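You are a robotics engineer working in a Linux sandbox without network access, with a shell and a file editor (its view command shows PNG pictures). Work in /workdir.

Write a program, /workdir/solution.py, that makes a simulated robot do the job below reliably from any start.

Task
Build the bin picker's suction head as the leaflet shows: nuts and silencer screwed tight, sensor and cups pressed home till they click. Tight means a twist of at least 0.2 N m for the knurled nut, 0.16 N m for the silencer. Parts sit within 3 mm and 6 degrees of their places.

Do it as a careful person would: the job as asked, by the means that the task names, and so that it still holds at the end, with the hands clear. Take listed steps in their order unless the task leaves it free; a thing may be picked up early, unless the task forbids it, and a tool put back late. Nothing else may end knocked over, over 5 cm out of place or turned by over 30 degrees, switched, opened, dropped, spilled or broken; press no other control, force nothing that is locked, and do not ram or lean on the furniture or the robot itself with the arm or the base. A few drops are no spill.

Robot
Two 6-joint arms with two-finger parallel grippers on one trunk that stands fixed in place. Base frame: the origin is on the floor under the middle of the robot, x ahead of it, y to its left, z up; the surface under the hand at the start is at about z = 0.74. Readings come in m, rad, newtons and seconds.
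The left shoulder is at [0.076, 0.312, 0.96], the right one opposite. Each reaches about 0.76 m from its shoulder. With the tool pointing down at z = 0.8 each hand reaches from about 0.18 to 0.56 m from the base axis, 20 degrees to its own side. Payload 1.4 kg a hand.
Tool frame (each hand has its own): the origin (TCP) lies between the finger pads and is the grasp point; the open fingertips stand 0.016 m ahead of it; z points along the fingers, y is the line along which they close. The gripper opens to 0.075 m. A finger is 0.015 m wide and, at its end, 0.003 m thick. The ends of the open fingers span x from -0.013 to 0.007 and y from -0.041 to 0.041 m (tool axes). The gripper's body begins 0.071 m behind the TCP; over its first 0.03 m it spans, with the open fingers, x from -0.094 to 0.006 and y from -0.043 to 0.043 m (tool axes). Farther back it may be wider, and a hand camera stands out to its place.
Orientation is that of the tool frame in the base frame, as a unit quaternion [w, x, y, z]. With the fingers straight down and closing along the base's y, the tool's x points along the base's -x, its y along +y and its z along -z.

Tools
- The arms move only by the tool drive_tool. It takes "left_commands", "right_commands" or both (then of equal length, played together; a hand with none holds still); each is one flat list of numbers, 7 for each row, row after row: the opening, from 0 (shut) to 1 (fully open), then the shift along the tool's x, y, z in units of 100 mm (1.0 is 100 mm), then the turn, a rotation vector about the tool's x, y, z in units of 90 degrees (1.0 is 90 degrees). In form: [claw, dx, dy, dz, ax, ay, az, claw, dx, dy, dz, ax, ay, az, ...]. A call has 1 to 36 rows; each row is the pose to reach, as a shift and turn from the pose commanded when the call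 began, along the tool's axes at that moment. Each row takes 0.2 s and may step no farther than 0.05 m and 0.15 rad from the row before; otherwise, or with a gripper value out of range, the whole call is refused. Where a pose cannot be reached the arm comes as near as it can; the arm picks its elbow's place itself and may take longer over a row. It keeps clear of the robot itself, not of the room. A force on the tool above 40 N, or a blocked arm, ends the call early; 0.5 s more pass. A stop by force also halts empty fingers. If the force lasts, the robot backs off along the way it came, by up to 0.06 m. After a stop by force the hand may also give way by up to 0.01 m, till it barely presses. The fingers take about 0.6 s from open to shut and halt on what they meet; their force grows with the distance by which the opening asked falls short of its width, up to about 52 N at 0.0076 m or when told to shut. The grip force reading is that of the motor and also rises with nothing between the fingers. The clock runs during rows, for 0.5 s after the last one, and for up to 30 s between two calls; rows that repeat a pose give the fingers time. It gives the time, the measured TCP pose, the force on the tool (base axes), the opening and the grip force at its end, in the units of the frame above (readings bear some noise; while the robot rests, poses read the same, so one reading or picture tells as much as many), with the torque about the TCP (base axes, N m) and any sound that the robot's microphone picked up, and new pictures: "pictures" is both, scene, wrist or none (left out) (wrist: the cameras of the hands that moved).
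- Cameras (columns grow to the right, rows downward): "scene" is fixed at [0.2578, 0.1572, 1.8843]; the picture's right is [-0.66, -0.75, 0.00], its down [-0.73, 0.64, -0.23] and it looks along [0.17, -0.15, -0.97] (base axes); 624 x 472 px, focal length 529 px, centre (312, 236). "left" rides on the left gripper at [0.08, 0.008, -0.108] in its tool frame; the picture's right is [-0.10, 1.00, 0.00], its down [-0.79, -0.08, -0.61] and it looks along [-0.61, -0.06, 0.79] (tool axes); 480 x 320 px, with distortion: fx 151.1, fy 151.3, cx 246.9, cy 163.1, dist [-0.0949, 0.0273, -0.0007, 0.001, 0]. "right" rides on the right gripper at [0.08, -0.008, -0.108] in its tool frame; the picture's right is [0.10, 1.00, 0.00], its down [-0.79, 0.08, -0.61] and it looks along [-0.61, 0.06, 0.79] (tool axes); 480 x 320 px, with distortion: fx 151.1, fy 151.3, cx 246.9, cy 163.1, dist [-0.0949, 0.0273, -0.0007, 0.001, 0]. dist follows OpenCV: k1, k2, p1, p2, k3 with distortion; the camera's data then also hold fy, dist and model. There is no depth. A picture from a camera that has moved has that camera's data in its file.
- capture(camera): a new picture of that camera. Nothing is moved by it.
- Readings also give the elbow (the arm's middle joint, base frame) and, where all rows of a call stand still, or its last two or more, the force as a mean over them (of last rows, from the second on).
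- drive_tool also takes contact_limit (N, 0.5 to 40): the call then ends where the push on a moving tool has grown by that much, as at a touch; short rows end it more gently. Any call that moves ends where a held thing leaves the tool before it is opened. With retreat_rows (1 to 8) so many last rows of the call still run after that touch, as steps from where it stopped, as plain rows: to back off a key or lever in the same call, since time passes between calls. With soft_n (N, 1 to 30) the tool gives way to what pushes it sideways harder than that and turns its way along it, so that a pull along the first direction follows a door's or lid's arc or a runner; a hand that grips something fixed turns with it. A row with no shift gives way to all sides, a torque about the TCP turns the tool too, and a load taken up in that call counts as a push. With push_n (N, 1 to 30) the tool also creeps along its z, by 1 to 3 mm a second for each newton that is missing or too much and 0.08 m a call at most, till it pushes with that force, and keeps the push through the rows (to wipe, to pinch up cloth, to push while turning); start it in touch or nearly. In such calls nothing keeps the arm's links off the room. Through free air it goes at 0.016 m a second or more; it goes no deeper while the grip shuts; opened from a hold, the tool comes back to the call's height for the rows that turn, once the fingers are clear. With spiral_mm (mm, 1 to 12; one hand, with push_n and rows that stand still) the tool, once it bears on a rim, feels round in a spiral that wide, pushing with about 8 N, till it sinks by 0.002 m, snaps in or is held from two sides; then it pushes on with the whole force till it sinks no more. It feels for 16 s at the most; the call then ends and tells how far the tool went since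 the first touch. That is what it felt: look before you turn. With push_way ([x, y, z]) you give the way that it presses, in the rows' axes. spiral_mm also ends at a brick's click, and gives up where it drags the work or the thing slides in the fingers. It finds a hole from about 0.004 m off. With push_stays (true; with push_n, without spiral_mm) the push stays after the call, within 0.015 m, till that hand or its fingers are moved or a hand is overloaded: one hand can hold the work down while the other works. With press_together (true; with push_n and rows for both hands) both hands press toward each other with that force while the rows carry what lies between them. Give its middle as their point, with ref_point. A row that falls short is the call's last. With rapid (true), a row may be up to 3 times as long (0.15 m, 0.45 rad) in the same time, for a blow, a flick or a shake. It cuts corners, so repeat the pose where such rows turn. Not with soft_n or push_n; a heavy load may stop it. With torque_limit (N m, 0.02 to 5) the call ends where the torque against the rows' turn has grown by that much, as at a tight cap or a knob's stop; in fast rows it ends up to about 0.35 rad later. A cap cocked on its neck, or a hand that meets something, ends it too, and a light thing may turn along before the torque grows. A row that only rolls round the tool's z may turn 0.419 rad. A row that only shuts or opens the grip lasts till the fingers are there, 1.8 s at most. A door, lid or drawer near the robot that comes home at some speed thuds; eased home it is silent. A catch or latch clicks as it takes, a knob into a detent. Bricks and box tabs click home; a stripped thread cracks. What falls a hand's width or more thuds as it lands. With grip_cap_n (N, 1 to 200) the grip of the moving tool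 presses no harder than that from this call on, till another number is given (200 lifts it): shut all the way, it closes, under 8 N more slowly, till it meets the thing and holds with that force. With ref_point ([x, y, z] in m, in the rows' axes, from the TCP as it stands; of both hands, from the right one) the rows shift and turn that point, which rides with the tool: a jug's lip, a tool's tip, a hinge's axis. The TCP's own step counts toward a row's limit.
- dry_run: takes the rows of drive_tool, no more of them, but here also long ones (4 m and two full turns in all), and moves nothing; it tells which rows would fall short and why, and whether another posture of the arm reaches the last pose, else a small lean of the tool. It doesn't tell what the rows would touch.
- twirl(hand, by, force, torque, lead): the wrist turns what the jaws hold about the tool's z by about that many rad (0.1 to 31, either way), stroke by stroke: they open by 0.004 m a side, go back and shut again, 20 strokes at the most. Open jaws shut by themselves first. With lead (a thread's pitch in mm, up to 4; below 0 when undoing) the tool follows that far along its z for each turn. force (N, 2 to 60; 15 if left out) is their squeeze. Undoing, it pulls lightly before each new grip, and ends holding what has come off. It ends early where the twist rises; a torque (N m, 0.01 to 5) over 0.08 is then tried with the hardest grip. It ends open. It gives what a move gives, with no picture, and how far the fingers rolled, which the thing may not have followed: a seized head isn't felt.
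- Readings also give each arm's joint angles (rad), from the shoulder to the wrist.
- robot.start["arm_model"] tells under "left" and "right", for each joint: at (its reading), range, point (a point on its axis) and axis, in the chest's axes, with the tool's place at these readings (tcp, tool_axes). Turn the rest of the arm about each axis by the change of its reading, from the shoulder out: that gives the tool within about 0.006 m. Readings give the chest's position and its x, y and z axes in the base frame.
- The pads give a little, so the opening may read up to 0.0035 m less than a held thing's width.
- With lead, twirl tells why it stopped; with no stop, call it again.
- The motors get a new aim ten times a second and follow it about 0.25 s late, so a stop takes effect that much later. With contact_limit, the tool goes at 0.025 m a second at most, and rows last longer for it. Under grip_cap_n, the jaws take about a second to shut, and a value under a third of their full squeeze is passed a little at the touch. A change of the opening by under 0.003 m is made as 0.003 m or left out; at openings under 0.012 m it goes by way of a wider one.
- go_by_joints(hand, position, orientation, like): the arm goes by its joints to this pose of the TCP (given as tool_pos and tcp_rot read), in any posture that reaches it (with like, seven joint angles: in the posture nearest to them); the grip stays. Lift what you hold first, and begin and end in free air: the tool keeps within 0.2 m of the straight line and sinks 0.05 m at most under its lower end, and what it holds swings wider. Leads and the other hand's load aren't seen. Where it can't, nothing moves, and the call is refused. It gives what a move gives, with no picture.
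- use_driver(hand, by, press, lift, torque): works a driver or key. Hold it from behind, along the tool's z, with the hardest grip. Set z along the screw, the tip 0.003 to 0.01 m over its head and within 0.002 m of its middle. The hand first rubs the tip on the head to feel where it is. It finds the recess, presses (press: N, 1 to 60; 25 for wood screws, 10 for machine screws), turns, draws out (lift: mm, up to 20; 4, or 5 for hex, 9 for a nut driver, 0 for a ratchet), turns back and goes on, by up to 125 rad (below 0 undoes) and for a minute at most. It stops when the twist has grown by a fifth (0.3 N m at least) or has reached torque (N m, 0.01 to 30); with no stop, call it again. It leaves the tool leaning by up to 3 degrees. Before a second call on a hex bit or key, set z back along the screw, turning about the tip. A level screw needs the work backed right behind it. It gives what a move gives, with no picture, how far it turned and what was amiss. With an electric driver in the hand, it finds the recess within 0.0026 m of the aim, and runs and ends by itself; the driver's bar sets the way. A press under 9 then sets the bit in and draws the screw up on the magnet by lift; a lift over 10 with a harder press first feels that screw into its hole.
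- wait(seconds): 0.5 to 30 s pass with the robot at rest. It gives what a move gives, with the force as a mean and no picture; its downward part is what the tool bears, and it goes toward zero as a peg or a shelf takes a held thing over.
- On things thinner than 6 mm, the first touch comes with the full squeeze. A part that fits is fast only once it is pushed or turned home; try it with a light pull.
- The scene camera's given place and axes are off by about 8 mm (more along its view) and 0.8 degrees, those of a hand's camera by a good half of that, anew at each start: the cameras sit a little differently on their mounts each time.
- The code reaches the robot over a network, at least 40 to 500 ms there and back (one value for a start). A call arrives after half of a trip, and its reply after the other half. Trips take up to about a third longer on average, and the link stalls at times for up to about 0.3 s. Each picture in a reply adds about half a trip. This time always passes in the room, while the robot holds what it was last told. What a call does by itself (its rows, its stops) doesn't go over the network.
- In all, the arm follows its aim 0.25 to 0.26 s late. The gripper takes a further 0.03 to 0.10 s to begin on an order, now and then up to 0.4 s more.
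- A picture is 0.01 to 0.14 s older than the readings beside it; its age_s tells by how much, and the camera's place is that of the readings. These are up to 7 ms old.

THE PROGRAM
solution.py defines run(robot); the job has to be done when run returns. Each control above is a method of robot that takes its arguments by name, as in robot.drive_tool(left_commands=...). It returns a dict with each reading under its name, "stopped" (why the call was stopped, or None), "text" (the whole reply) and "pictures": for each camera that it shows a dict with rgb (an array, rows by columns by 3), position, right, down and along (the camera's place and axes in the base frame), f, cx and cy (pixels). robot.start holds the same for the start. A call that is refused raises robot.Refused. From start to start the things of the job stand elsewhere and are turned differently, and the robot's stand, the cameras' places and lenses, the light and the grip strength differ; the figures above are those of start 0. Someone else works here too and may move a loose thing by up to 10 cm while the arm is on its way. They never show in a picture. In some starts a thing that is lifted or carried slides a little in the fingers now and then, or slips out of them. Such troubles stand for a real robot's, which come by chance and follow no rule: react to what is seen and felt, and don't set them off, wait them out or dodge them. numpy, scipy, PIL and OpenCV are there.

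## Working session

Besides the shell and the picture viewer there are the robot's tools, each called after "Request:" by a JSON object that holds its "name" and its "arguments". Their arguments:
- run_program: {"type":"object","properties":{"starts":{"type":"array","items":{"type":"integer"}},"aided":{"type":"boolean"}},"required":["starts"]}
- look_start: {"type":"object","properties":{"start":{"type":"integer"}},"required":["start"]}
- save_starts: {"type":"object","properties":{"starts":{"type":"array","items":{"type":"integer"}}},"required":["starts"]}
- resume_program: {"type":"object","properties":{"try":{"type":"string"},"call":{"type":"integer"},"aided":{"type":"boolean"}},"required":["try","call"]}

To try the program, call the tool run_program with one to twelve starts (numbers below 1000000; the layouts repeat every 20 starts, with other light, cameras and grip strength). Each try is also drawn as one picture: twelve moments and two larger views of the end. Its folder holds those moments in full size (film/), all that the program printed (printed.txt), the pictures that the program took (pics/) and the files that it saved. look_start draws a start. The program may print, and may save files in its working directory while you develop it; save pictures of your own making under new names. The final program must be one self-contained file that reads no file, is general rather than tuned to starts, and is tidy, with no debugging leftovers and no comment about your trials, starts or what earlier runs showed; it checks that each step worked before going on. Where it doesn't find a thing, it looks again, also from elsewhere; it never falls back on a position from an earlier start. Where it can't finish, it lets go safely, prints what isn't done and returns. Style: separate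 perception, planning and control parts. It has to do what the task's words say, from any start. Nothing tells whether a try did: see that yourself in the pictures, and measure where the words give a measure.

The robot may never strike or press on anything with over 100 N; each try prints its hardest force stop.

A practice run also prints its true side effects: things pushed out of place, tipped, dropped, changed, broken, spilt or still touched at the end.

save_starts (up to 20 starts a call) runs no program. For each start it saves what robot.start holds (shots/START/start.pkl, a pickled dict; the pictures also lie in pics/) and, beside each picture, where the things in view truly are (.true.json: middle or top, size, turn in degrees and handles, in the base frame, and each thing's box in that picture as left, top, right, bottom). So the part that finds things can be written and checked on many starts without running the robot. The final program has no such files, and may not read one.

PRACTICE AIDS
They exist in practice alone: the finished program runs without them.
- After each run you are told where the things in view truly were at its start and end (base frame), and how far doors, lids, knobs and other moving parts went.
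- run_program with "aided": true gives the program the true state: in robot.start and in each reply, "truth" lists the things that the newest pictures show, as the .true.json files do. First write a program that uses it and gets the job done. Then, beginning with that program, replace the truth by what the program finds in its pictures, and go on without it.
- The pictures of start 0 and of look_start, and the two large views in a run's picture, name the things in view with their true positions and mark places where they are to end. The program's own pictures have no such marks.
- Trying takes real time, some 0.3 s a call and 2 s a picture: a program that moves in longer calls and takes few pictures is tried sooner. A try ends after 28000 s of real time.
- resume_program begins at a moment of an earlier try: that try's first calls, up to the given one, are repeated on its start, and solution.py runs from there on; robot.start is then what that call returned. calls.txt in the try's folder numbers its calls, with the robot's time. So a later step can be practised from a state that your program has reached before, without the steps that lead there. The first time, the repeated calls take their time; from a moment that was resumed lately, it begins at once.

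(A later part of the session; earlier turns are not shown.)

```bash
cd /workdir; cat src/a_geometry.py src/b_models.py src/c_tracking.py
```

```text
"""Builds the bin picker's suction head with two arms, guided by their wrist cameras.

Lengths are in millimetres, angles in radians unless named otherwise, poses are 4 x 4 matrices
in the robot's base frame.
"""
import cv2
import numpy as np
from scipy.spatial import ConvexHull
from scipy.spatial.transform import Rotation

DEG = np.pi / 180
UP = np.array([0.0, 0.0, 1.0])
TABLE = 740.0


class Trouble(Exception):
    """A step did not work."""


class Stopped(Trouble):
    """An arm did not get to the end of its move."""


class Lost(Trouble):
    """A thing is no longer at the place where it was believed to be."""

    def __init__(self, message, place):
        super().__init__(message)
        self.place = place


# ======================================================================================
# Geometry
# ======================================================================================

def rot(vector):
    return cv2.Rodrigues(np.asarray(vector, float))[0]


def rotvec(matrix):
    return Rotation.from_matrix(matrix).as_rotvec()


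def pose(place=(0, 0, 0), axes=np.eye(3)):
    T = np.eye(4)
    T[:3, :3], T[:3, 3] = axes, place
    return T


def inverse(T):
    return pose(-T[:3, :3].T @ T[:3, 3], T[:3, :3].T)


def carry(T, points):
    return np.asarray(points, float) @ T[:3, :3].T + T[:3, 3]


def shifted(T, shift):
    return pose(T[:3, 3] + shift, T[:3, :3])


def twisted(T, twist, pivot=None):
    """T turned by twist[3:] about the pivot (its own origin by default), then shifted by twist[:3]."""
    pivot = T[:3, 3] if pivot is None else pivot
    R = rot(twist[3:])
    return pose(pivot + R @ (T[:3, 3] - pivot) + twist[:3], R @ T[:3, :3])


def turned(T, angle, pivot):
    """T turned about the vertical through the pivot."""
    return twisted(T, np.r_[0, 0, 0, 0, 0, angle], pivot)


def difference(A, B):
    """The twist that takes B to A."""
    return np.r_[A[:3, 3] - B[:3, 3], rotvec(A[:3, :3] @ B[:3, :3].T)]


def norm(vector):
    return float(np.linalg.norm(vector))


def wrap(angle):
    return (angle + np.pi) % (2 * np.pi) - np.pi


def yaw_of(T):
    return np.arctan2(-T[0, 1], T[1, 1])


def tilt_of(T):
    return np.arccos(np.clip(T[2, 2], -1, 1))


def tool_axes(heading, lean):
    """Fingers down, leaning forward along the heading, with the jaws closing level."""
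    return rot(UP * heading) @ rot([0, -lean, 0]) @ np.diag([-1.0, 1.0, -1.0])


def between(A, B, step, turn):
    """Poses along the straight way from A (left out) to B."""
    twist = difference(B, A)
    n = int(max(1, np.ceil(norm(twist[:3]) / step), np.ceil(norm(twist[3:]) / turn)))
    return [twisted(A, twist * k / n) for k in range(1, n + 1)]


# ======================================================================================
# Shapes of the things. A shape has bounding planes (if it is solid) and yields edges as seen
# from an eye: points, their tangents, outward directions, a tint and whether each one shows.
# A tint is the mix of red, green and blue that is higher inside the edge than outside it.
# ======================================================================================

TINTS = dict(blue=(-1, 0, 1), red=(1, -1.4, 0), white=(0, 0, 1), green=(-1, 0.5, -0.2), yellow=(0, 1, -1),
             amber=(0.25, 0.4, -1), dark=(-1, 0, 0), brass=(0.4, -0.2, -1), hole=(-0.3, -0.5, -0.7),
             bright=(0.3, 0.4, 0.4), grey=(-1, 0, 1), rim=(1, -0.4, 0), pale=(0, 1, 0))


def circle(n):
    angle = (np.arange(n) + 0.5) * 2 * np.pi / n
    outward = np.c_[np.cos(angle), np.sin(angle), np.zeros(n)]
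    return outward, np.cross(UP, outward)


def segment(a, b, outward, tint, n, shows=True):
    way = b - a
    return (a + np.outer((np.arange(n) + 0.5) / n, way), np.tile(way / norm(way), (n, 1)),
            np.tile(outward, (n, 1)), tint, np.full(n, shows))


class Block:
    def __init__(self, low, high, tint=None, crease=None, foot=True):
        self.low, self.high = np.array(low, float), np.array(high, float)
        self.tint, self.crease, self.foot = tint, crease, foot
        self.planes = np.r_[np.c_[np.eye(3), -self.high], np.c_[-np.eye(3), self.low]]
        self.top = self.high[2]

    def edges(self, eye):
        found, axes = [], np.eye(3)
        for a in range(3 if self.tint else 0):
            b, c = (a + 1) % 3, (a + 2) % 3
            length = self.high[a] - self.low[a]
            for sb, sc in ((-1, -1), (-1, 1), (1, -1), (1, 1)):
                start = self.low.copy()
                start[b] = self.high[b] if sb > 0 else self.low[b]
                start[c] = self.high[c] if sc > 0 else self.low[c]
                faces = int((eye[b] - start[b]) * sb > 0) + int((eye[c] - start[c]) * sc > 0)
                upper = a != 2 and start[2] == self.top
                outward, n = sb * axes[b] + sc * axes[c], int(np.clip(length / 6, 2, 44))
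                if faces == 1 and (upper or self.foot):
                    found.append(segment(start, start + length * axes[a], outward, self.tint, n))
                elif faces == 2 and upper and self.crease:
                    found.append(segment(start, start + length * axes[a], outward * [1, 1, -1], self.crease, n))
        return found


class Round:
    """An upright cylinder or cone."""

    def __init__(self, y, z0, z1, r0, r1=None, tint=None, foot=False, cap=True, n=20):
        self.centre = np.array([0.0, y, 0.0])
        self.z0, self.top, self.r0, self.r1 = z0, z1, r0, r0 if r1 is None else r1
        self.tint, self.foot, self.cap = tint, foot, cap
        self.slope = (self.r0 - self.r1) / (z1 - z0)
        self.outward, self.tangent = circle(n)
        around = circle(16)[0][:, :2]
        sides = np.c_[around, np.full(16, self.slope), -around[:, 1] * y - 0.99 * r0 - self.slope * z0]
        self.planes = np.r_[sides / np.hypot(1, self.slope), [[0, 0, 1, -z1], [0, 0, -1, z0]]]

    def edges(self, eye):
        if not self.tint:
            return []
        eye, found = eye - self.centre, []
        for z, r, up, wanted in ((self.top, self.r1, 1, self.cap), (self.z0, self.r0, -1, self.foot)):
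            if wanted:
                rim = self.outward * r + UP * z
                facing = ((eye - rim) * (self.outward + self.slope * UP)).sum(1) > 0
                found.append((rim + self.centre, self.tangent, self.outward + up * UP, self.tint,
                              facing != ((eye[2] - z) * up > 0)))
        graze = (self.r0 - self.slope * (eye[2] - self.z0)) / max(np.hypot(eye[0], eye[1]), 1e-6)
        for side in (-1, 1) if abs(graze) < 1 else ():
            angle = np.arctan2(eye[1], eye[0]) + side * np.arccos(graze)
            out = np.array([np.cos(angle), np.sin(angle), 0])
            found.append(segment(self.centre + out * self.r0 + UP * self.z0, self.centre + out * self.r1 + UP * self.top,
                                 out, self.tint, int(np.clip((self.top - self.z0) / 2.5, 2, 8))))
        return found


class Ring:
    """A level circle on a face (tint inside, or outside if inward) or round a wall (tint away from wall's sign)."""
    planes = None

    def __init__(self, y, z, r, tint, inward=False, wall=0, n=20):
        self.outward, self.tangent = circle(n)
        self.points = self.outward * r + [0, y, z]
        self.tint, self.inward, self.wall = tint, inward, wall

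    def edges(self, eye):
        sight = eye - self.points
        if self.wall:
            facing = (sight * self.outward).sum(1) > 0.25 * np.linalg.norm(sight[:, :2], axis=1)
            return [(self.points, self.tangent, np.tile(UP * self.wall, (len(sight), 1)), self.tint, facing)]
        return [(self.points, self.tangent, -self.outward if self.inward else self.outward, self.tint, sight[:, 2] > 0)]


class Line:
    planes = None

    def __init__(self, a, b, outward, tint, n):
        self.edge = segment(np.array(a, float), np.array(b, float), outward, tint, n)

    def edges(self, eye):
        return [self.edge]


class Hull:
    def __init__(self, points):
        self.planes = np.unique(np.round(ConvexHull(np.array(points, float)).equations, 6), axis=0)

    def edges(self, eye):
        return []


# Every model has its origin at the middle of its foot and its long side along y.
DECK = 64.0
POCKETS = (-60, -20, 20, 60)
STUDS = (-104, 104)
STUD_TOP = DECK + 30
PORT, PORT_TOP = 160, DECK + 7.6
SOCKET = -160
RACK_SLOTS = (-105, -63, -21, 21, 63, 105)

MODELS = {
    'manifold': [Block((-26.6, -181.7, 34.4), (26.6, 181.7, DECK), 'blue'),
                 *[Ring(y, DECK, 9.3, 'hole') for y in POCKETS], Ring(SOCKET, DECK, 9.1, 'hole'),
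                 *[Round(y, DECK, STUD_TOP, 4) for y in STUDS],
                 Round(PORT, DECK, PORT_TOP, 10.7, tint='brass'), Ring(PORT, PORT_TOP, 6.7, 'dark'),
                 Block((-55, -81, 0), (55, 81, 5)), Round(0, 5, 34.4, 30), Block((-8, 181, 40), (8, 206, 57))],
    'rack': [Block((-25.7, -127.6, 0), (25.7, 127.6, 4), 'dark'),
             Block((-15.1, -120, 4), (15.1, 120, 11.9), 'dark', 'bright', foot=False)],
    'tray': [Block((-25.9, -115.1, 0), (25.9, 115.1, 5.1), 'dark')],
    'gasket': [Block((-28, -120, 0), (28, 120, 4), 'red'), *[Ring(y, 4, 10.3, 'rim', True, n=28) for y in POCKETS],
               *[Ring(y, 4, 4.5, 'rim', True, n=16) for y in STUDS]],
    'plate': [Block((-27.9, -120.2, 0), (27.9, 120.2, 16.2), 'white'), *[Ring(y, 16.2, 4.4, 'hole', n=12) for y in STUDS],
              *[Round(y, 19.2, 30, 4, tint='brass', n=8) for y in POCKETS],
              *[Round(y, 16.2, 19.2, 6, tint='brass', foot=True, n=12) for y in POCKETS]],
    'filter': [Round(0, 0, 3.6, 8.6, tint='hole', foot=True, cap=False), Ring(0, 3.6, 8.6, 'bright', wall=-1),
               Round(0, 3.6, 22.3, 8.8, tint='pale', cap=False), Ring(0, 22.3, 8.6, 'bright', wall=1),
               Round(0, 22.3, 26, 8.8, 7.8, tint='hole')],
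    'nozzle': [Round(0, 0, 40, 6.4, tint='brass', n=12), Ring(0, 40.5, 2.8, 'dark', n=10)],
    'sensor': [Round(0, 0, 37, 8.8), Round(0, 37, 44.3, 8.7, tint='yellow'), Ring(0, 37, 8.7, 'yellow', wall=-1),
               Ring(0, 44.4, 5.3, 'yellow', True, n=12)],
    'nut': [Round(0, 0, 4, 9), Round(0, 4, 15.3, 13.8, tint='grey', n=14), Ring(0, 15, 13.3, 'bright', wall=-1),
            Ring(0, 16.4, 8.9, 'brass'), Ring(0, 16.1, 4.2, 'dark', n=10)],
    'silencer': [Round(0, 0, 33, 15.7, tint='hole', foot=True), Round(0, 33, 35.5, 15.7, 14.3, tint='hole'),
                 Ring(0, 36, 10.9, 'rim')],
    'large cup': [Round(0, 0, 11, 8.8, tint='green', foot=True, cap=False), Round(0, 13, 33, 16),
                  Round(0, 33, 34, 18, tint='green', n=28)],
    'small cup': [Round(0, 0, 11, 8.8, tint='amber', foot=True, cap=False), Round(0, 13, 33, 12),
                  Round(0, 33, 34, 13.6, tint='amber', n=28)],
}


HALF_LENGTHS = {'manifold': 200, 'rack': 128, 'tray': 115, 'gasket': 120, 'plate': 120}
FIXTURES = ('manifold', 'rack', 'tray')


class Thing:
    def __init__(self, kind, T, shapes=None):
        self.kind, self.T = kind, T
        self.shapes = MODELS[kind] if shapes is None else shapes
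        self.rest = T           # where it was last taken from
        self.fitted = False     # it sits on the manifold

    @property
    def place(self):
        return self.T[:3, 3]

    @property
    def long(self):
        return self.kind in HALF_LENGTHS

    @property
    def height(self):
        return max(shape.top for shape in self.shapes if shape.planes is not None)


# The gripper in its tool frame. A finger's sections: z, back edge's x, thickness.
FINGER = ((16, -5, 3), (-4, -19, 5.6), (-16, -27, 8.4), (-30, -37, 15), (-46, -55, 21), (-66, -92, 23))
FINGER_FRONT = 7.0


def gripper_solids(width, margin=1.5):
    solids = [Block((-96, -47, -200), (8, 47, -60))]
    for side in (-1, 1):
        for sections in (FINGER[:3], FINGER[2:5], FINGER[4:]):
            solids.append(Hull([(x, side * (width / 2 + y), z + margin * (z > 0)) for z, back, thick in sections
                                for x in (back - margin, FINGER_FRONT + margin) for y in (-margin / 2, thick + margin)]))
    return solids


def finger_outline(width):
    """The fingers' edges as their own camera sees them."""
    lines = []
    for side in (-1, 1):
        outer = [(FINGER_FRONT, side * (width / 2 + y), z)
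                 for y, z in ((2.52, 14), (3.95, 6), (5.61, -4), (8.37, -16), (14.73, -30))]
        inner = [(x, side * width / 2, z) for x, z in ((-4.58, 14.5), (-14.29, 4), (-24.66, -12), (-35.82, -30))]
        lines += [Line(a, b, (0, side, 0), 'dark', 5) for a, b in zip(outer, outer[1:])]
        lines += [Line(a, b, (0, -side, 0), 'dark', 5) for a, b in zip(inner, inner[1:])]
        lines.append(Line((6, side * (width / 2 + 0.5), 16), (6, side * (width / 2 + 2), 16), UP, 'dark', 2))
    return lines


def gripper_points(width):
    """Points all over the fingers, the gripper's body and the camera, for clearance checks."""
    z, back, thick = np.array(FINGER[::-1], float).T
    points = []
    for level in (16, 13, 10, 6, 2, -3, -9, -16, -24, -33, -44, -55, -66):
        for x in np.linspace(np.interp(level, z, back), FINGER_FRONT, 4 if level > 0 else 7):
            points += [(x, side * (width / 2 + y), level) for side in (-1, 1) for y in (0, np.interp(level, z, thick))]
    points += [(x, y, level) for x in np.linspace(-94, 8, 8) for y in np.linspace(-45, 45, 7) for level in (-66, -100)]
    points += [(x, y, level) for x in (30, 50, 65, 80, 96) for y in (-24, -8, 8, 24) for level in (-96 - 10 * (x < 60), -125)]
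    return np.array(points, float)


# ======================================================================================
# Perception: fitting the models' edges to the pictures
# ======================================================================================

def picture_pose(picture):
    axes = np.array([picture['right'], picture['down'], picture['along']]).T
    return pose(np.array(picture['position']) * 1000, Rotation.from_matrix(axes).as_matrix())


class View:
    """A picture and the pose of its camera; doubt is how far that may be off, as a twist about the pivot."""

    def __init__(self, picture, T, doubt=(0,) * 6, pivot=None, gain=1.0, riders=()):
        self.picture = picture
        self.image = picture['rgb'].astype(np.float32) * np.float32(gain)
        self.T, self.expected, self.doubt = T, T, np.array(doubt, float)
        self.pivot = T[:3, 3] if pivot is None else pivot
        self.riders = list(riders)      # solids that move with the camera: (shapes, pose in its frame)
        self.reading = None             # what the arm read as the picture was taken

    @property
    def eye(self):
        return self.T[:3, 3]

    def project(self, points, T=None):
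        """Pixels of the points, and which of them lie in the picture."""
        T, lens = self.T if T is None else T, self.picture
        local = (points - T[:3, 3]) @ T[:3, :3]
        x, y = local[:, :2].T / np.maximum(local[:, 2], 0.1)
        r = np.minimum(x * x + y * y, 9)
        k1, k2, p1, p2, k3 = lens.get('dist', np.zeros(5))
        radial = 1 + r * (k1 + r * (k2 + r * k3))
        u = (x * radial + 2 * p1 * x * y + p2 * (r + 2 * x * x)) * lens['f'] + lens['cx']
        v = (y * radial + p1 * (r + 2 * y * y) + 2 * p2 * x * y) * lens.get('fy', lens['f']) + lens['cy']
        rows, columns = self.image.shape[:2]
        return np.c_[u, v], (local[:, 2] > 15) & (r < 4.5) & (u > 3) & (u < columns - 4) & (v > 3) & (v < rows - 4)

    def colours(self, pixels):
        pixels = np.atleast_3d(pixels.T).T.astype(np.float32) if pixels.ndim == 2 else pixels.astype(np.float32)
        return cv2.remap(self.image, pixels[..., 0], pixels[..., 1], cv2.INTER_CUBIC, borderMode=cv2.BORDER_REPLICATE)

    def hidden(self, points, things):
        """Which points lie behind the things or behind what rides with the camera."""
        behind = np.zeros(len(points), bool)
        length = np.linalg.norm(points - self.eye, axis=1)
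        for shapes, T in [(t.shapes, t.T) for t in things] + [(s, self.T @ T) for s, T in self.riders]:
            eye, sight = carry(inverse(T), self.eye), (points - self.eye) @ T[:3, :3]
            for planes in (shape.planes for shape in shapes if shape.planes is not None):
                rate = sight @ planes[:, :3].T
                reach = -(planes[:, :3] @ eye + planes[:, 3] + 0.3) / np.where(np.abs(rate) < 1e-9, 1e-9, rate)
                enter, leave = np.where(rate < 0, reach, 0).max(1), np.where(rate >= 0, reach, 9).min(1)
                behind |= (enter < leave) & (enter < 1 - 1 / length)
        return behind


class Edges:
    """The edge points of some things that a view should show."""

    def __init__(self, view, things, others=()):
        rows = [np.zeros((0, 13))]
        for k, thing in enumerate(things):
            R, eye = thing.T[:3, :3], carry(inverse(thing.T), view.eye)
            for points, tangent, outward, tint, shows in (e for shape in thing.shapes for e in shape.edges(eye)):
                rows.append(np.c_[carry(thing.T, points), tangent @ R.T, outward @ R.T,
                                  np.tile(np.r_[TINTS[tint], k], (len(points), 1))][shows])
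        rows = np.vstack(rows)
        rows = rows[view.project(rows[:, :3])[1]]
        rows = rows[~view.hidden(rows[:, :3], [*things, *others])]
        self.view, self.points, self.tint, self.owner = view, rows[:, :3], rows[:, 9:12], rows[:, 12].astype(int)
        self.pixels = view.project(self.points)[0]
        along = view.project(self.points + 0.1 * rows[:, 3:6])[0] - self.pixels
        out = view.project(self.points + 0.1 * rows[:, 6:9])[0] - self.pixels
        normal = along[:, ::-1] * [1, -1] / (np.linalg.norm(along, axis=1, keepdims=True) + 1e-12)
        self.normal = normal * np.where((normal * out).sum(1) < 0, -1, 1)[:, None]

    def seek(self, reach):
        """How far along each normal the edge lies in the picture (pixels), and how sharp it is there."""
        if not len(self.points):
            return np.zeros(0), np.zeros(0)
        step = 0.25
        s = np.arange(-reach - 1, reach + 1.01, step)
        line = self.pixels[:, None] + s[None, :, None] * self.normal[:, None]
        across = (self.normal[:, ::-1] * [1, -1])[:, None]
        colours = sum(self.view.colours(line + k * across) for k in (-0.6, 0, 0.6)) / 3
        light = np.minimum(0.35 + colours.mean((1, 2)) / 130, 1)
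        profile = (colours * self.tint[:, None]).sum(2) / light[:, None]
        fall, s = (profile[:, :-6] - profile[:, 6:]) / (6 * step), s[3:-3]
        peak = (fall[:, 1:-1] >= fall[:, :-2]) & (fall[:, 1:-1] > fall[:, 2:])
        merit = np.where(peak, fall[:, 1:-1], 0) * np.exp(-0.5 * (s[1:-1] / reach) ** 2)
        i, j = np.arange(len(fall)), merit.argmax(1) + 1
        a, b, c = fall[i, j - 1], fall[i, j], fall[i, j + 1]
        return s[j] + step * np.clip(0.5 * (a - c) / np.minimum(a - 2 * b + c, -1e-6), -1, 1), b * (merit.max(1) > 0)

    def gradient(self):
        """Pixels along each normal per millimetre that the point moves."""
        return np.stack([((self.view.project(self.points + 0.1 * axis)[0] - self.pixels) * self.normal).sum(1) / 0.1
                         for axis in np.eye(3)], axis=1)

    def contrast(self, pixels, blur=1.0):
        """Mean evidence (0 to 1) for the edges lying at each of several sets of pixels."""
        step = self.view.colours(pixels - blur * self.normal) - self.view.colours(pixels + blur * self.normal)
        return np.clip((step * self.tint).sum(2) / 40, -0.3, 1).mean(1)


def fit(views, things, doubts, reaches=(5, 3, 2, 1.5), others=(), hinge=(0, 0, 0), steady=False):
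    """Moves the cameras, and the things that have a doubt, till the edges match the pictures.

    Things turn about the hinge in their own frame. Returns, for each thing, how many of its edge points were matched and how many should show.
    """
    movers = list(views) + [thing for thing in things if thing in doubts]
    doubt = np.concatenate([view.doubt * (not steady) for view in views] + [doubts[thing] for thing in movers[len(views):]])
    starts = [view.expected for view in views] + [thing.T for thing in movers[len(views):]]
    anchors = [carry(inverse(view.expected), view.pivot) for view in views] + [hinge] * (len(movers) - len(views))
    free = doubt > 0
    for reach in reaches:
        pivots = [carry(mover.T, anchor) for mover, anchor in zip(movers, anchors)]
        slopes, offsets, sharpness, owners = [], [], [], []
        for v, view in enumerate(views):
            edges = Edges(view, things, others)
            pull, slope = edges.gradient(), np.zeros((len(edges.points), len(doubt)))
            for m, mover in enumerate(movers):
                if m == v or m >= len(views):
                    sign = -1.0 if m == v else (edges.owner == things.index(mover))[:, None]
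                    slope[:, 6 * m:6 * m + 6] = sign * np.c_[pull, np.cross(edges.points - pivots[m], pull)]
            for store, value in zip((slopes, offsets, sharpness, owners), (slope, *edges.seek(reach), edges.owner)):
                store.append(value)
        slope, offset, sharp, owner = (np.concatenate(x) for x in (slopes, offsets, sharpness, owners))
        slope = slope[:, free] * doubt[free]
        gone = np.concatenate([np.r_[pivot - carry(start, anchor), difference(mover.T, start)[3:]]
                               for mover, start, anchor, pivot in zip(movers, starts, anchors, pivots)])[free] / doubt[free]
        change, noise = np.zeros(free.sum()), max(0.6, reach / 3)
        for _ in range(8):
            weight = np.clip((sharp - 4) / 14, 0, 1) / noise ** 2 / (1 + ((slope @ change - offset) / (0.6 * noise)) ** 2)
            change = np.linalg.solve((slope.T * weight) @ slope + np.eye(len(change)), (slope.T * weight) @ offset - gone)
        twists = np.zeros(len(doubt))
        twists[free] = change * doubt[free]
        for mover, twist, pivot in zip(movers, twists.reshape(-1, 6), pivots):
            mover.T = twisted(mover.T, twist, pivot)
    matched = (sharp > 5) & (np.abs(slope @ change - offset) < 0.8)
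    return {thing: (int(matched[owner == k].sum()), int((owner == k).sum())) for k, thing in enumerate(things)}


def share(support, least=10):
    matched, shown = support
    return matched / max(shown, least)


def swing_camera(view, things, span):
    """Turns the camera, by up to span, to where the things' edges match best."""
    for span, n in ((span, 6), (span / 5, 2)):
        edges = Edges(view, things)
        if not len(edges.points):
            return
        steps = np.linspace(-span, span, 2 * n + 1)
        options = [view.T @ pose(axes=rot([a, b, c])) for a in steps for b in steps for c in steps[::2]]
        pixels = np.array([view.project(edges.points, T)[0] for T in options])
        view.T = options[int(np.argmax(edges.contrast(pixels, 1 + 15 * span)))]


def agreement(support):
    """The share of edge points that matched, but for one thing that may have been moved; none if a fixture is amiss."""
    total = np.sum(list(support.values()), axis=0)
    if any(thing.kind in FIXTURES and counts[1] > max(total[1] / 5, 40) and share(counts) < 0.45 for thing, counts in support.items()):
        return 0.0
    moved = [counts for thing, counts in support.items() if thing.kind not in FIXTURES and share(counts) < 0.3]
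    return max(share(total - counts, 60) for counts in [(0, 0), *moved])


def align(view, things, doubts, spans):
    """Fits the view's pose, and the things that have a doubt, from swings of several spans till the edges match.

    Returns how well they agree, each thing's counts and each thing's pose as fitted.
    """
    before, tries = {thing: thing.T for thing in things}, []
    for span in spans:
        view.T = view.expected
        if span:
            swing_camera(view, things, span)
        support = fit([view], things, doubts, (8, 5, 3, 2, 1.5) if span else (5, 3, 2, 1.5))
        tries.append((agreement(support), support, {thing: thing.T for thing in things}, view.T))
        for thing in things:
            thing.T = before[thing]
        if tries[-1][0] > 0.7:
            break
    quality, support, found, view.T = max(tries, key=lambda result: result[0])
    return quality, support, found


def fit_mount(pictures, mount, width, gain):
    """The camera's pose on the gripper, from where it shows the fingers."""
    fingers = Thing('fingers', pose(), finger_outline(width))
    views = [View(picture, mount, gain=gain) for picture in pictures]
    fit(views, [fingers], {fingers: (8, 8, 8, 0, 0, 0)}, (10, 8, 5, 3, 2, 1.5))
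    return inverse(fingers.T) @ mount


# ======================================================================================
# Perception: finding things by their colours
# ======================================================================================

PALETTE = dict(table=(140, 100, 64), blue=(25, 70, 130), red=(210, 70, 45), white=(200, 190, 175), dark=(45, 43, 40),
               green=(45, 140, 55), yellow=(215, 160, 25))
# A kind's colour, and the width, length and mean height of the patch that it shows in that colour.
PATCHES = {'manifold': ('blue', 54, 363, 62), 'gasket': ('red', 56, 240, 3), 'plate': ('white', 60, 240, 9),
           'rack': ('dark', 54, 255, 5), 'tray': ('dark', 52, 230, 4),
           'large cup': ('green', 36, 36, 28), 'small cup': ('yellow', 28, 28, 28),
           'nut': ('white', 28, 28, 13), 'silencer': ('dark', 36, 36, 20),
           'sensor': ('yellow', 18, 18, 42), 'nozzle': ('yellow', 14, 14, 35), 'filter': ('dark', 20, 20, 20)}


def hue(colours):
    log = np.log(np.maximum(colours, 0) + 14.0)
    return log - 0.6 * log.mean(-1, keepdims=True)


def table_gain(views):
    """The gain on red, green and blue that gives the table its usual colour in these views."""
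    points = np.array([(x, y, TABLE) for x in range(300, 650, 10) for y in range(-450, 450, 10)], float)
    colours = []
    for view in views:
        pixels, inside = view.project(points)
        colours.append(view.colours(pixels)[0][inside & ~view.hidden(points, [])])
    gain = np.array(PALETTE['table']) / np.maximum(np.median(np.vstack(colours), axis=0), 10)
    return np.clip(gain / gain[1], 0.75, 1.3) * np.clip(gain[1], 0.5, 2)


class Chart:
    """The colours in a view, laid out on the table's plane; what the things hide is left blank."""
    STEP = 3.0

    def __init__(self, view, things=()):
        x, y = np.meshgrid(np.arange(200, 800, self.STEP), np.arange(-660, 660, self.STEP))
        self.eye, self.points = view.eye, np.dstack([x, y, np.full_like(x, TABLE)])
        pixels, inside = view.project(self.points.reshape(-1, 3))
        self.known = (inside & ~view.hidden(self.points.reshape(-1, 3), [])).reshape(x.shape)
        seen = hue(view.colours(pixels.reshape(*x.shape, 2)))
        self.labels = np.argmin([((seen - hue(np.array(colour))) ** 2).sum(2) for colour in PALETTE.values()], axis=0)
        self.labels[view.hidden(self.points.reshape(-1, 3), things).reshape(x.shape)] = -1

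    def guesses(self, kind, floor, count):
        """Scores and poses of the patches that look most like such a thing standing at that height."""
        colour, width, length, height = PATCHES[kind]
        scale = (self.eye[2] - TABLE) / (self.eye[2] - floor - height)
        evidence = (((self.labels == list(PALETTE).index(colour)) - 0.5) * self.known).astype(np.float32)
        reach = int((length / 2 + 20) * scale / self.STEP)
        x, y = np.mgrid[-reach:reach + 1, -reach:reach + 1][::-1] * self.STEP / scale
        yaws, scores = np.arange(-90, 90, 4) * DEG if length > width else [0.0], []
        for yaw in yaws:
            across, along = np.abs(x * np.cos(yaw) + y * np.sin(yaw)), np.abs(y * np.cos(yaw) - x * np.sin(yaw))
            outside = np.maximum(across - width / 2, along - length / 2) if length > width else np.hypot(x, y) - width / 2
            core = (np.hypot(x, y) < 7.5) & (kind == 'nut')
            inner, band = (outside < 0) & ~core, (outside > 2) & (outside < 12)
            kernel = inner / inner.sum() - (band + 3 * core) / (band + 3 * core).sum()
            scores.append(cv2.filter2D(evidence, -1, kernel.astype(np.float32)))
        score, turn, found = np.max(scores, axis=0), np.argmax(scores, axis=0), []
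        while len(found) < count and score.max() > 0.12:
            peak = np.unravel_index(score.argmax(), score.shape)
            place = self.eye + (self.points[peak] - self.eye) / scale
            if np.hypot(place[0], abs(place[1]) - 250) < 720:
                found.append((score[peak], pose(np.r_[place[:2], floor], rot(UP * yaws[turn[peak]]))))
            score[np.linalg.norm(self.points - self.points[peak], axis=2) < 0.4 * (width + length) * scale] = 0
        return found
```

```bash
cd /workdir; cat src/d_bench.py src/e_planning.py
```

```text
# ======================================================================================
# Perception: what is known of the bench
# ======================================================================================

# How many of each kind there are and how high over the table they are kept, in the order in which they are sought.
KIT = {'manifold': (1, 0), 'gasket': (1, 14), 'plate': (1, 14), 'large cup': (2, 6), 'small cup': (2, 6),
       'rack': (1, 0), 'tray': (1, 0), 'sensor': (1, 4), 'nozzle': (1, 4), 'filter': (4, 4),
       'silencer': (1, 0), 'nut': (2, 0)}
RACKED = ('sensor', 'nozzle', 'filter')
CUPS = ('large cup', 'small cup')


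class Bench:
    def __init__(self):
        self.things, self.last_view = [], None

    def all(self, kind):
        return [thing for thing in self.things if thing.kind == kind]

    def one(self, kind):
        return self.all(kind)[0]

    def others(self, thing):
        return [other for other in self.things if other is not thing]

    def around(self, hand, radius=280):
        return [thing for thing in near(self.things, hand.true[:3, 3], radius) if thing is not hand.load]

    def missing(self):
        return [kind for kind, (count, _) in KIT.items() if len(self.all(kind)) < count]

    def mapped(self):
        return all(self.all(kind) for kind in FIXTURES)

    def fixture_near(self, place):
        return min((thing for thing in self.things if thing.kind in FIXTURES), key=lambda thing: span_to(thing, place))

    # ---- finding ---------------------------------------------------------------------

    def survey(self, views):
        """Maps the bench afresh from views whose poses are only roughly known. Returns those that could be placed."""
        self.things = []
        if not self.find_manifold(views):
            return []
        for slack, kinds in ((0.08, ()), (0.2, ('gasket', 'plate')), (0.3, KIT)):
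            qualities = [align(view, self.things, {}, (0.1, 0.2, 0))[0] for view in views]
            placed = [view for view, quality in zip(views, qualities) if quality > max(max(qualities) - slack, 0.4)]
            self.refine(placed)
            self.seek(placed, kinds)
        self.refine(placed)
        self.seek(placed)
        return placed

    def find_manifold(self, views):
        guesses = [(score, view, T) for view in views for score, T in Chart(view).guesses('manifold', TABLE, 1) if score > 0.4]
        if not guesses:
            return False
        best = yaw_of(max(guesses, key=lambda guess: guess[0])[2])
        place = np.median([T[:3, 3] for _, _, T in guesses], axis=0)
        yaw = best + np.median([wrap(2 * (yaw_of(T) - best)) / 2 for _, _, T in guesses])
        ways = [Thing('manifold', pose(place, rot(UP * (yaw + turn)))) for turn in (0, np.pi)]
        qualities = [np.mean([align(view, [thing], {}, (0.1, 0.2))[0] for _, view, _ in guesses]) for thing in ways]
        if max(qualities) > 0.4:
            self.things.append(ways[int(np.argmax(qualities))])
        return bool(self.things)

    def refine(self, views):
        """Fits all cameras and things to all the views at once."""
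        if views:
            fit(views, self.things, {thing: (20, 20, 0, 0, 0, 0.1 * thing.long) for thing in self.things}, (3, 2, 1.5, 1.5))

    def seek(self, views, kinds=KIT):
        """Adds the missing things that the views show."""
        kinds = [kind for kind in self.missing() if kind in kinds]
        bulky = [thing for thing in self.things if thing.kind in ('manifold', 'gasket', 'plate')]
        charts = [Chart(view, bulky) for view in views if kinds]
        for kind in kinds:
            for guesses in self.guesses(kind, charts):
                for thing in self.confirm(kind, guesses, views):
                    if kind in self.missing() and self.has_room(thing):
                        self.things.append(thing)
                if kind not in self.missing():
                    break
        for cup in (thing for thing in self.things if thing.kind in CUPS and not thing.fitted):
            if any(span_to(tray, cup.place) > 30 for tray in self.all('tray')):
                cup.T = shifted(cup.T, UP * (TABLE - cup.place[2]))

    def guesses(self, kind, charts):
        """Lists of scores and poses: first for where such a thing is kept, then for the bare table."""
        count, floor = KIT[kind]
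        if kind in RACKED:
            yield [(0.6, rack.T @ pose((0, y, floor))) for rack in self.all('rack') for y in RACK_SLOTS]
        for floor in [0] if kind in RACKED else [floor, 0] if kind in ('gasket', 'plate') else [floor]:
            found = [guess for chart in charts for guess in chart.guesses(kind, TABLE + floor, 2 + 3 * count)]
            yield sorted(found, key=lambda guess: -guess[0])

    def has_room(self, thing):
        half = HALF_LENGTHS.get(thing.kind, 0)
        inside = [(0, y, z) for y in np.arange(-half, half + 1, 8) for z in (10 if thing.kind in RACKED else 2, thing.height - 1)]
        return gaps(carry(thing.T, inside), near(self.things, thing.place, half + 40)).min() > 0.5

    def confirm(self, kind, guesses, views):
        """The things whose colours and edges the views show at or near the guessed poses, the clearest first."""
        found, tried = [], []
        for score, T in guesses:
            thing, slotted = Thing(kind, T), kind in RACKED and T[2, 3] > TABLE + 2
            doubt, reaches = (((15, 15, 0, 0, 0, 0.05), (8, 5, 3, 2, 1.5)) if thing.long else
                              ((1, 1, 0, 0, 0, 0), (2, 1.5)) if slotted else ((6, 6, 0, 0, 0, 0), (4, 2.5, 1.5)))
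            if self.has_room(thing) and all(norm(thing.place - place) > 5 + 10 * thing.long for place in tried):
                tried.append(thing.place)
                support = fit(views, [thing], {thing: doubt}, reaches, near(self.things, thing.place, 200), steady=True)
                tried.append(thing.place)
                shown = share(support[thing], 150 if thing.long else 35)
                if shown > 0.5 and (thing.long or shown + score > 1.05):
                    found.append((shown + score, thing))
        return [thing for _, thing in sorted(found, key=lambda pair: -pair[0])]

    # ---- tracking --------------------------------------------------------------------

    def look(self, hand, loose=None):
        """Finds from its newest picture where the hand is, measured from the nearest fixture.

        The things in loose (with their doubts) are located afresh. Returns how well each thing showed,
        or nothing if the picture is not recognised.
        """
        loose = loose or {}
        anchor = self.fixture_near(next((thing.place for thing in loose), hand.true[:3, 3]))
        things = [thing for thing in self.things if thing is anchor or thing in loose or thing in self.around(hand)]
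        doubts = {thing: (2, 2, 0, 0, 0, 0.01 * thing.long) for thing in things
                  if thing is not anchor and not (thing.fitted and anchor.kind == 'manifold')} | loose
        view = hand.view((4, 4, 4, 0.02, 0.02, 0.02))
        quality, support, found = align(view, things, doubts, (0, 0.05, 0.12))
        if quality < 0.56:
            return {}
        hand.seen_at(view)
        self.last_view = view
        for thing in loose:
            if share(support[thing]) > 0.4:
                thing.T = found[thing]
        return {thing: share(counts) for thing, counts in support.items()}

    def hides(self, hand, thing):
        """Whether other things keep the hand's camera from seeing this one."""
        return len(Edges(hand.view((0,) * 6), [thing], self.others(thing)).points) < 10

    def inspect_load(self, hand, doubt, slide=0.0, reaches=(3, 2, 1.5)):
        """Finds from its newest picture how the load lies in the fingers. Returns how well it showed, and that.

        The doubt is along the hand's heading, along its jaws and upward, about a pose that has slid down by so much.
        """
        frame = inverse(pose(hand.true[:3, 3], rot(UP * yaw_of(hand.true))))
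        load, *others = (Thing(thing.kind, frame @ thing.T) for thing in [hand.load, *self.around(hand)])
        load.T = shifted(load.T, -UP * slide)
        view = View(hand.picture, frame @ hand.true @ hand.mount, gain=hand.gain,
                    riders=[(gripper_solids(hand.width), inverse(hand.mount))])
        support = fit([view], [load], {load: doubt}, reaches, others, carry(inverse(hand.grip), PINCH))
        return share(support[load]), inverse(frame @ hand.true) @ load.T


# ======================================================================================
# Planning: what an arm can reach, and with which attitude the hand is clear of the things
# ======================================================================================

class Arm:
    """The arm's kinematics in its working posture (elbow up)."""
    SHOULDER, UPPER, FORE, BEND, WRIST = 20.0, 263.8, 252.2, 0.2402, 74.0
    WRIST_IN_TOOL = np.array([-44.0, 0.0, -166.3])
    STIFFNESS = np.array([75, 72, 70, 13, 10, 10]) * 1000.0     # N mm per rad
    FRICTION = np.array([2.2, 8, 6, 5, 3.5, 2]) / 1000          # rad by which each joint trails its aim

    def __init__(self, start, side):
        self.base = (np.array(start['chest position']) + np.array(start['arm_model'][side]['point'][0]) * [1, 1, 0]) * 1000
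        self.drift = Drift(self)
        self.span = 513.0       # the farthest from the shoulder that the knuckle may go

    def solve(self, T):
        """The joints' axes, a point on each, and the least angle by which they keep off their limits."""
        wrist, finger = carry(T, self.WRIST_IN_TOOL), T[:3, 2]
        out = (wrist - self.base) * [1, 1, 0]
        out /= norm(out)
        side = np.cross(UP, out)
        forward = np.cross(finger, side)
        forward /= norm(forward)
        shoulder = self.base + self.SHOULDER * out
        knuckle = wrist + self.WRIST * np.cross(forward, side)
        r, z = (knuckle - shoulder) @ out, knuckle[2] - shoulder[2]
        cosine = (r * r + z * z - self.UPPER ** 2 - self.FORE ** 2) / (2 * self.UPPER * self.FORE)
        fold = np.arccos(np.clip(cosine, -1, 1))
        lift = np.arctan2(r, z) - np.arctan2(self.FORE * np.sin(fold), self.UPPER + self.FORE * np.cos(fold))
        elbow = shoulder + self.UPPER * (np.sin(lift) * out + np.cos(lift) * UP)
        pitch = np.pi - np.arctan2(forward[2], forward @ out) - lift - fold - self.BEND
        roll = np.arctan2(T[:3, 1] @ forward, -T[:3, 0] @ forward)
        stretch = (self.span - np.hypot(r, z)) / 65
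        margin = min(stretch, 2.7 - fold, 1.536 - abs(pitch), 2.06 - abs(roll), 2.05 - lift, 1.5 + lift)
        return (np.array([UP, side, side, side, forward, finger]),
                np.array([self.base, shoulder, elbow, knuckle, wrist, wrist]), margin)

    def margin(self, T):
        return self.solve(twisted(T, -self.drift.trend(T)))[2]

    def azimuth(self, T):
        x, y, _ = carry(T, self.WRIST_IN_TOOL) - self.base
        return np.arctan2(y, x)

    def bearing(self, place):
        return np.arctan2(place[1] - self.base[1], place[0] - self.base[0])

    def jacobian(self, T):
        axes, points, _ = self.solve(T)
        return np.r_[np.cross(axes, T[:3, 3] - points).T, axes.T]

    def aim_for(self, T, before, force, point):
        """The aim that brings the soft joints from before to T and makes them exert the force at the point."""
        axes, points, _ = self.solve(T)
        motion = np.linalg.lstsq(self.jacobian(T), difference(T, before), rcond=None)[0]
        angles = (self.FRICTION * np.tanh(motion / self.FRICTION)
                  + (np.cross(point - points, force) * axes).sum(1) / self.STIFFNESS)
        for axis, pivot, angle in zip(axes[::-1], points[::-1], angles[::-1]):
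            T = twisted(T, np.r_[0, 0, 0, axis * angle], pivot)
        return T


class Drift:
    """Learns, from the camera, how far the hand truly lies from where the motors read it.

    A Gaussian process: offsets of the joints, the tool and the bench, sag under the arm's weight and the
    first joint's play, plus what nearby poses and recent looks have in common.
    """
    PLAY = 0.0045
    SPREAD = np.r_[[0.02] * 3, [0.035] * 3, [3.0] * 3, [0.03] * 3, [0.015] * 3, 0.001, [4.0] * 3]
    UNIT = np.r_[[1.0] * 3, [0.004] * 3]

    def __init__(self, arm):
        self.arm, self.looks, self.weights, self.causes = arm, [], np.zeros(0), np.zeros(len(self.SPREAD))

    def describe(self, T, lag):
        _, points, _ = self.arm.solve(T)
        J, frame = self.arm.jacobian(T), np.kron(np.eye(2), T[:3, :3])
        lever = np.linalg.norm((carry(T, (-30, 0, -110)) - points[1:4])[:, :2], axis=1) / 400
        features = np.c_[J, frame, J[:, 1:4] * lever, J[:, 0] * lag / self.PLAY * 2, np.eye(6, 3)]
        features = features * self.SPREAD / self.UNIT[:, None]
        return features, np.r_[T[:3, 3], carry(T, (0, 0, -150)), carry(T, (80, 0, 0))], J[:, 0] * lag

    @staticmethod
    def covariance(a, b, looks_apart):
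        common = 1.5 ** 2 * np.exp(-0.5 * (norm(a[1] - b[1]) / 150) ** 2)
        common += 0.8 ** 2 * np.exp(-norm(a[1] - b[1]) / 60 - looks_apart / 3)
        return a[0] @ b[0].T + common * np.eye(6)

    def learn(self, read, lag, true):
        at = self.describe(read, lag)
        self.looks = self.looks[-39:] + [(at, (difference(true, read) - at[2]) / self.UNIT)]
        K = np.block([[self.covariance(a, b, abs(i - j)) for j, (b, _) in enumerate(self.looks)]
                      for i, (a, _) in enumerate(self.looks)])
        self.weights = np.linalg.solve(K + 0.02 * np.eye(len(K)), np.concatenate([seen for _, seen in self.looks]))
        self.causes = np.vstack([at[0] for at, _ in self.looks]).T @ self.weights

    def trend(self, read):
        """The offset, roughly and quickly."""
        return self.describe(read, 0)[0] @ self.causes * self.UNIT

    def offset(self, read, lag):
        at = self.describe(read, lag)
        if not self.looks:
            return at[2]
        k = np.hstack([self.covariance(at, b, len(self.looks) - 1 - j) for j, (b, _) in enumerate(self.looks)])
        return at[2] + k @ self.weights * self.UNIT


def gaps(points, things):
    """How near the points come to the table and to each solid of the things (negative inside)."""
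    found = [points[:, 2].min() - TABLE]
    for thing in things:
        local = carry(inverse(thing.T), points)
        found += [(local @ shape.planes[:, :3].T + shape.planes[:, 3]).max(1).min()
                  for shape in thing.shapes if shape.planes is not None]
    return np.array(found)


def span_to(thing, place):
    """How far the place is from the thing's middle line, seen from above."""
    x, y, _ = carry(inverse(thing.T), place)
    return np.hypot(x, max(abs(y) - HALF_LENGTHS.get(thing.kind, 0), 0))


def near(things, place, radius):
    return [thing for thing in things if span_to(thing, place) < radius]


PINCH = np.array([1.0, 0.0, 11.0])


def pinching(place, heading, lean):
    """The tool's pose with the middle of the fingertips' pads at the place."""
    axes = tool_axes(heading, lean)
    return pose(place - axes @ PINCH, axes)


def swing(place, lean, start, end):
    """The tool's poses on its way round the vertical through the place, from one heading to another."""
    n = max(int(np.ceil(abs(end - start) / 0.135)), 1)
    return [pinching(place, heading, lean) for heading in np.linspace(start, end, n + 1)[1:]]


def awkwardness(arm, T, points, obstacles, rise=30):
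    """A cost for the hand working at T: near the joints' limits or near the obstacles it is high."""
    margin = min(arm.margin(T), arm.margin(shifted(T, UP * rise)))
    if margin < 0.1:
        return np.inf
    gap = gaps(carry(T, points), obstacles)
    return (40 * max(0.45 - margin, 0) ** 2 + 0.1 * np.sum(np.maximum(6 - gap, 0) ** 2)
            + 20 * np.sum(np.maximum(1 - gap, 0)))


def best_heading(arm, place, lean, opening, obstacles):
    """The cost and the tool's pose of the best way to pinch at the place with this lean."""
    points, obstacles, options = gripper_points(opening), near(obstacles, place, 150), []
    for swing in np.arange(-90, 91, 10) * DEG:
        T = pinching(place, arm.bearing(place) + swing, lean)
        options.append((awkwardness(arm, T, points, obstacles) + 1.5 * swing ** 2, T))
    return min(options, key=lambda option: option[0])


def plan_transfer(arm, source, target, openings, obstacles):
    """The cost, the tool's pose for taking a round thing, and the lean and heading for leaving it upright."""
    options = []
    for lean in np.arange(15, 55, 3) * DEG:
        (a, A), (b, B) = (best_heading(arm, place, lean, opening, obstacles)
                          for place, opening in zip((source, target), openings))
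        options.append((a + b + 4 * lean ** 2, A, lean, [yaw_of(B)]))
    return min(options, key=lambda option: option[0])


def plan_reach_over(arm, place, heading, opening, obstacles):
    """The cost and the tool's pose for pinching close behind an obstacle, at full stretch and with the pads' near edges."""
    points, obstacles, options = gripper_points(opening), near(obstacles, place, 150), []
    for lean in np.arange(10, 31) * DEG:
        for beyond in range(10):
            T = pinching(place + rot(UP * heading)[:, 0] * beyond, heading, lean)
            tight = max(1 - gaps(carry(T, points), obstacles).min(), 0)
            options.append((beyond + 10 * tight ** 2 + 100 * max(0.17 - arm.margin(T), 0), T))
    return min(options, key=lambda option: option[0])


def plan_strokes(arm, place, lean, opening, obstacles):
    """The cost, and the first and last heading, of clockwise strokes about the vertical through the place."""
    points, obstacles = gripper_points(opening), near(obstacles, place, 150)
    headings = arm.bearing(place) + np.arange(70, -71, -10) * DEG
    costs = [awkwardness(arm, pinching(place, heading, lean), points, obstacles) for heading in headings]
    return min((max(costs[i:i + n + 1]) + 25 / n + 0.02 * abs(i + n / 2 - 7), headings[i], headings[i + n])
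               for n in range(3, 11) for i in range(len(headings) - n))


def plan_screwing(arm, source, target, opening, obstacles):
    """The cost, the tool's pose for taking a round thing, and the lean and headings for screwing it down."""
    options = []
    for lean in np.arange(18, 49, 3) * DEG:
        (a, grasp), (b, *headings) = (plan(arm, place, lean, opening, obstacles)
                                      for plan, place in ((best_heading, source), (plan_strokes, target)))
        options.append((a + b + 4 * lean ** 2, grasp, lean, headings))
    return min(options, key=lambda option: option[0])


def plan_long_transfer(arm, thing, target, spot, opening, obstacles):
    """The cost and the tool's pose for pinching a long thing lengthwise, with the fingertips' corners at a spot on it."""
    options, points = [], gripper_points(opening)
    for lean in np.arange(20, 61, 2.5) * DEG:
        axes = tool_axes(0, lean)
        relative = pose(spot - axes @ (FINGER_FRONT, 0, 16), axes)
        cost = sum(awkwardness(arm, T @ relative, points, near(obstacles, T[:3, 3], 250), 45) for T in (thing.T, target))
        options.append((cost + 2 * lean ** 2, thing.T @ relative))
    return min(options, key=lambda option: option[0])


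def within_reach(arm, T, margin=0.2):
    """T, or the nearest pose to it on the way to the shoulder that the arm reaches."""
    back = arm.base - T[:3, 3]
    for step in range(0, 200, 5):
        trial = shifted(T, back * [1, 1, 0] / norm(back[:2]) * step)
        if arm.margin(trial) > margin:
            return trial
    return T


def route(arm, start, goal, points, obstacles, room=18):
    """Poses that lead up from the start, over the obstacles and down to the goal."""
    way = [start] + between(start, goal, 25, 0.2)
    height = max(start[2, 3], goal[2, 3])
    if norm(difference(goal, start)[:2]) > 60:
        height = max(height, TABLE + 55 - (points @ start[2, :3]).min())
    while height < 1000 and any(
            gaps(carry(shifted(T, UP * (height - T[2, 3])), points), near(obstacles, T[:3, 3], 220)).min() < room for T in way):
        height += 8
    over = [within_reach(arm, shifted(T, UP * (height - T[2, 3]))) for T in [start] + between(start, goal, 90, 0.28)]
    return over + [goal]


def hand_points(opening, load=None, grip=None):
    """Points on the hand and on the underside of its load, in the tool frame."""
    points = gripper_points(opening)
    if load is None:
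        return points
    half = HALF_LENGTHS.get(load.kind)
    foot = ([(x, y, 0) for x in (-28, 0, 28) for y in np.linspace(-half, half, 17)] if half
            else np.r_[circle(8)[0] * 15, [(0, 0, 0)]])
    return np.r_[points, carry(grip, foot)]
```

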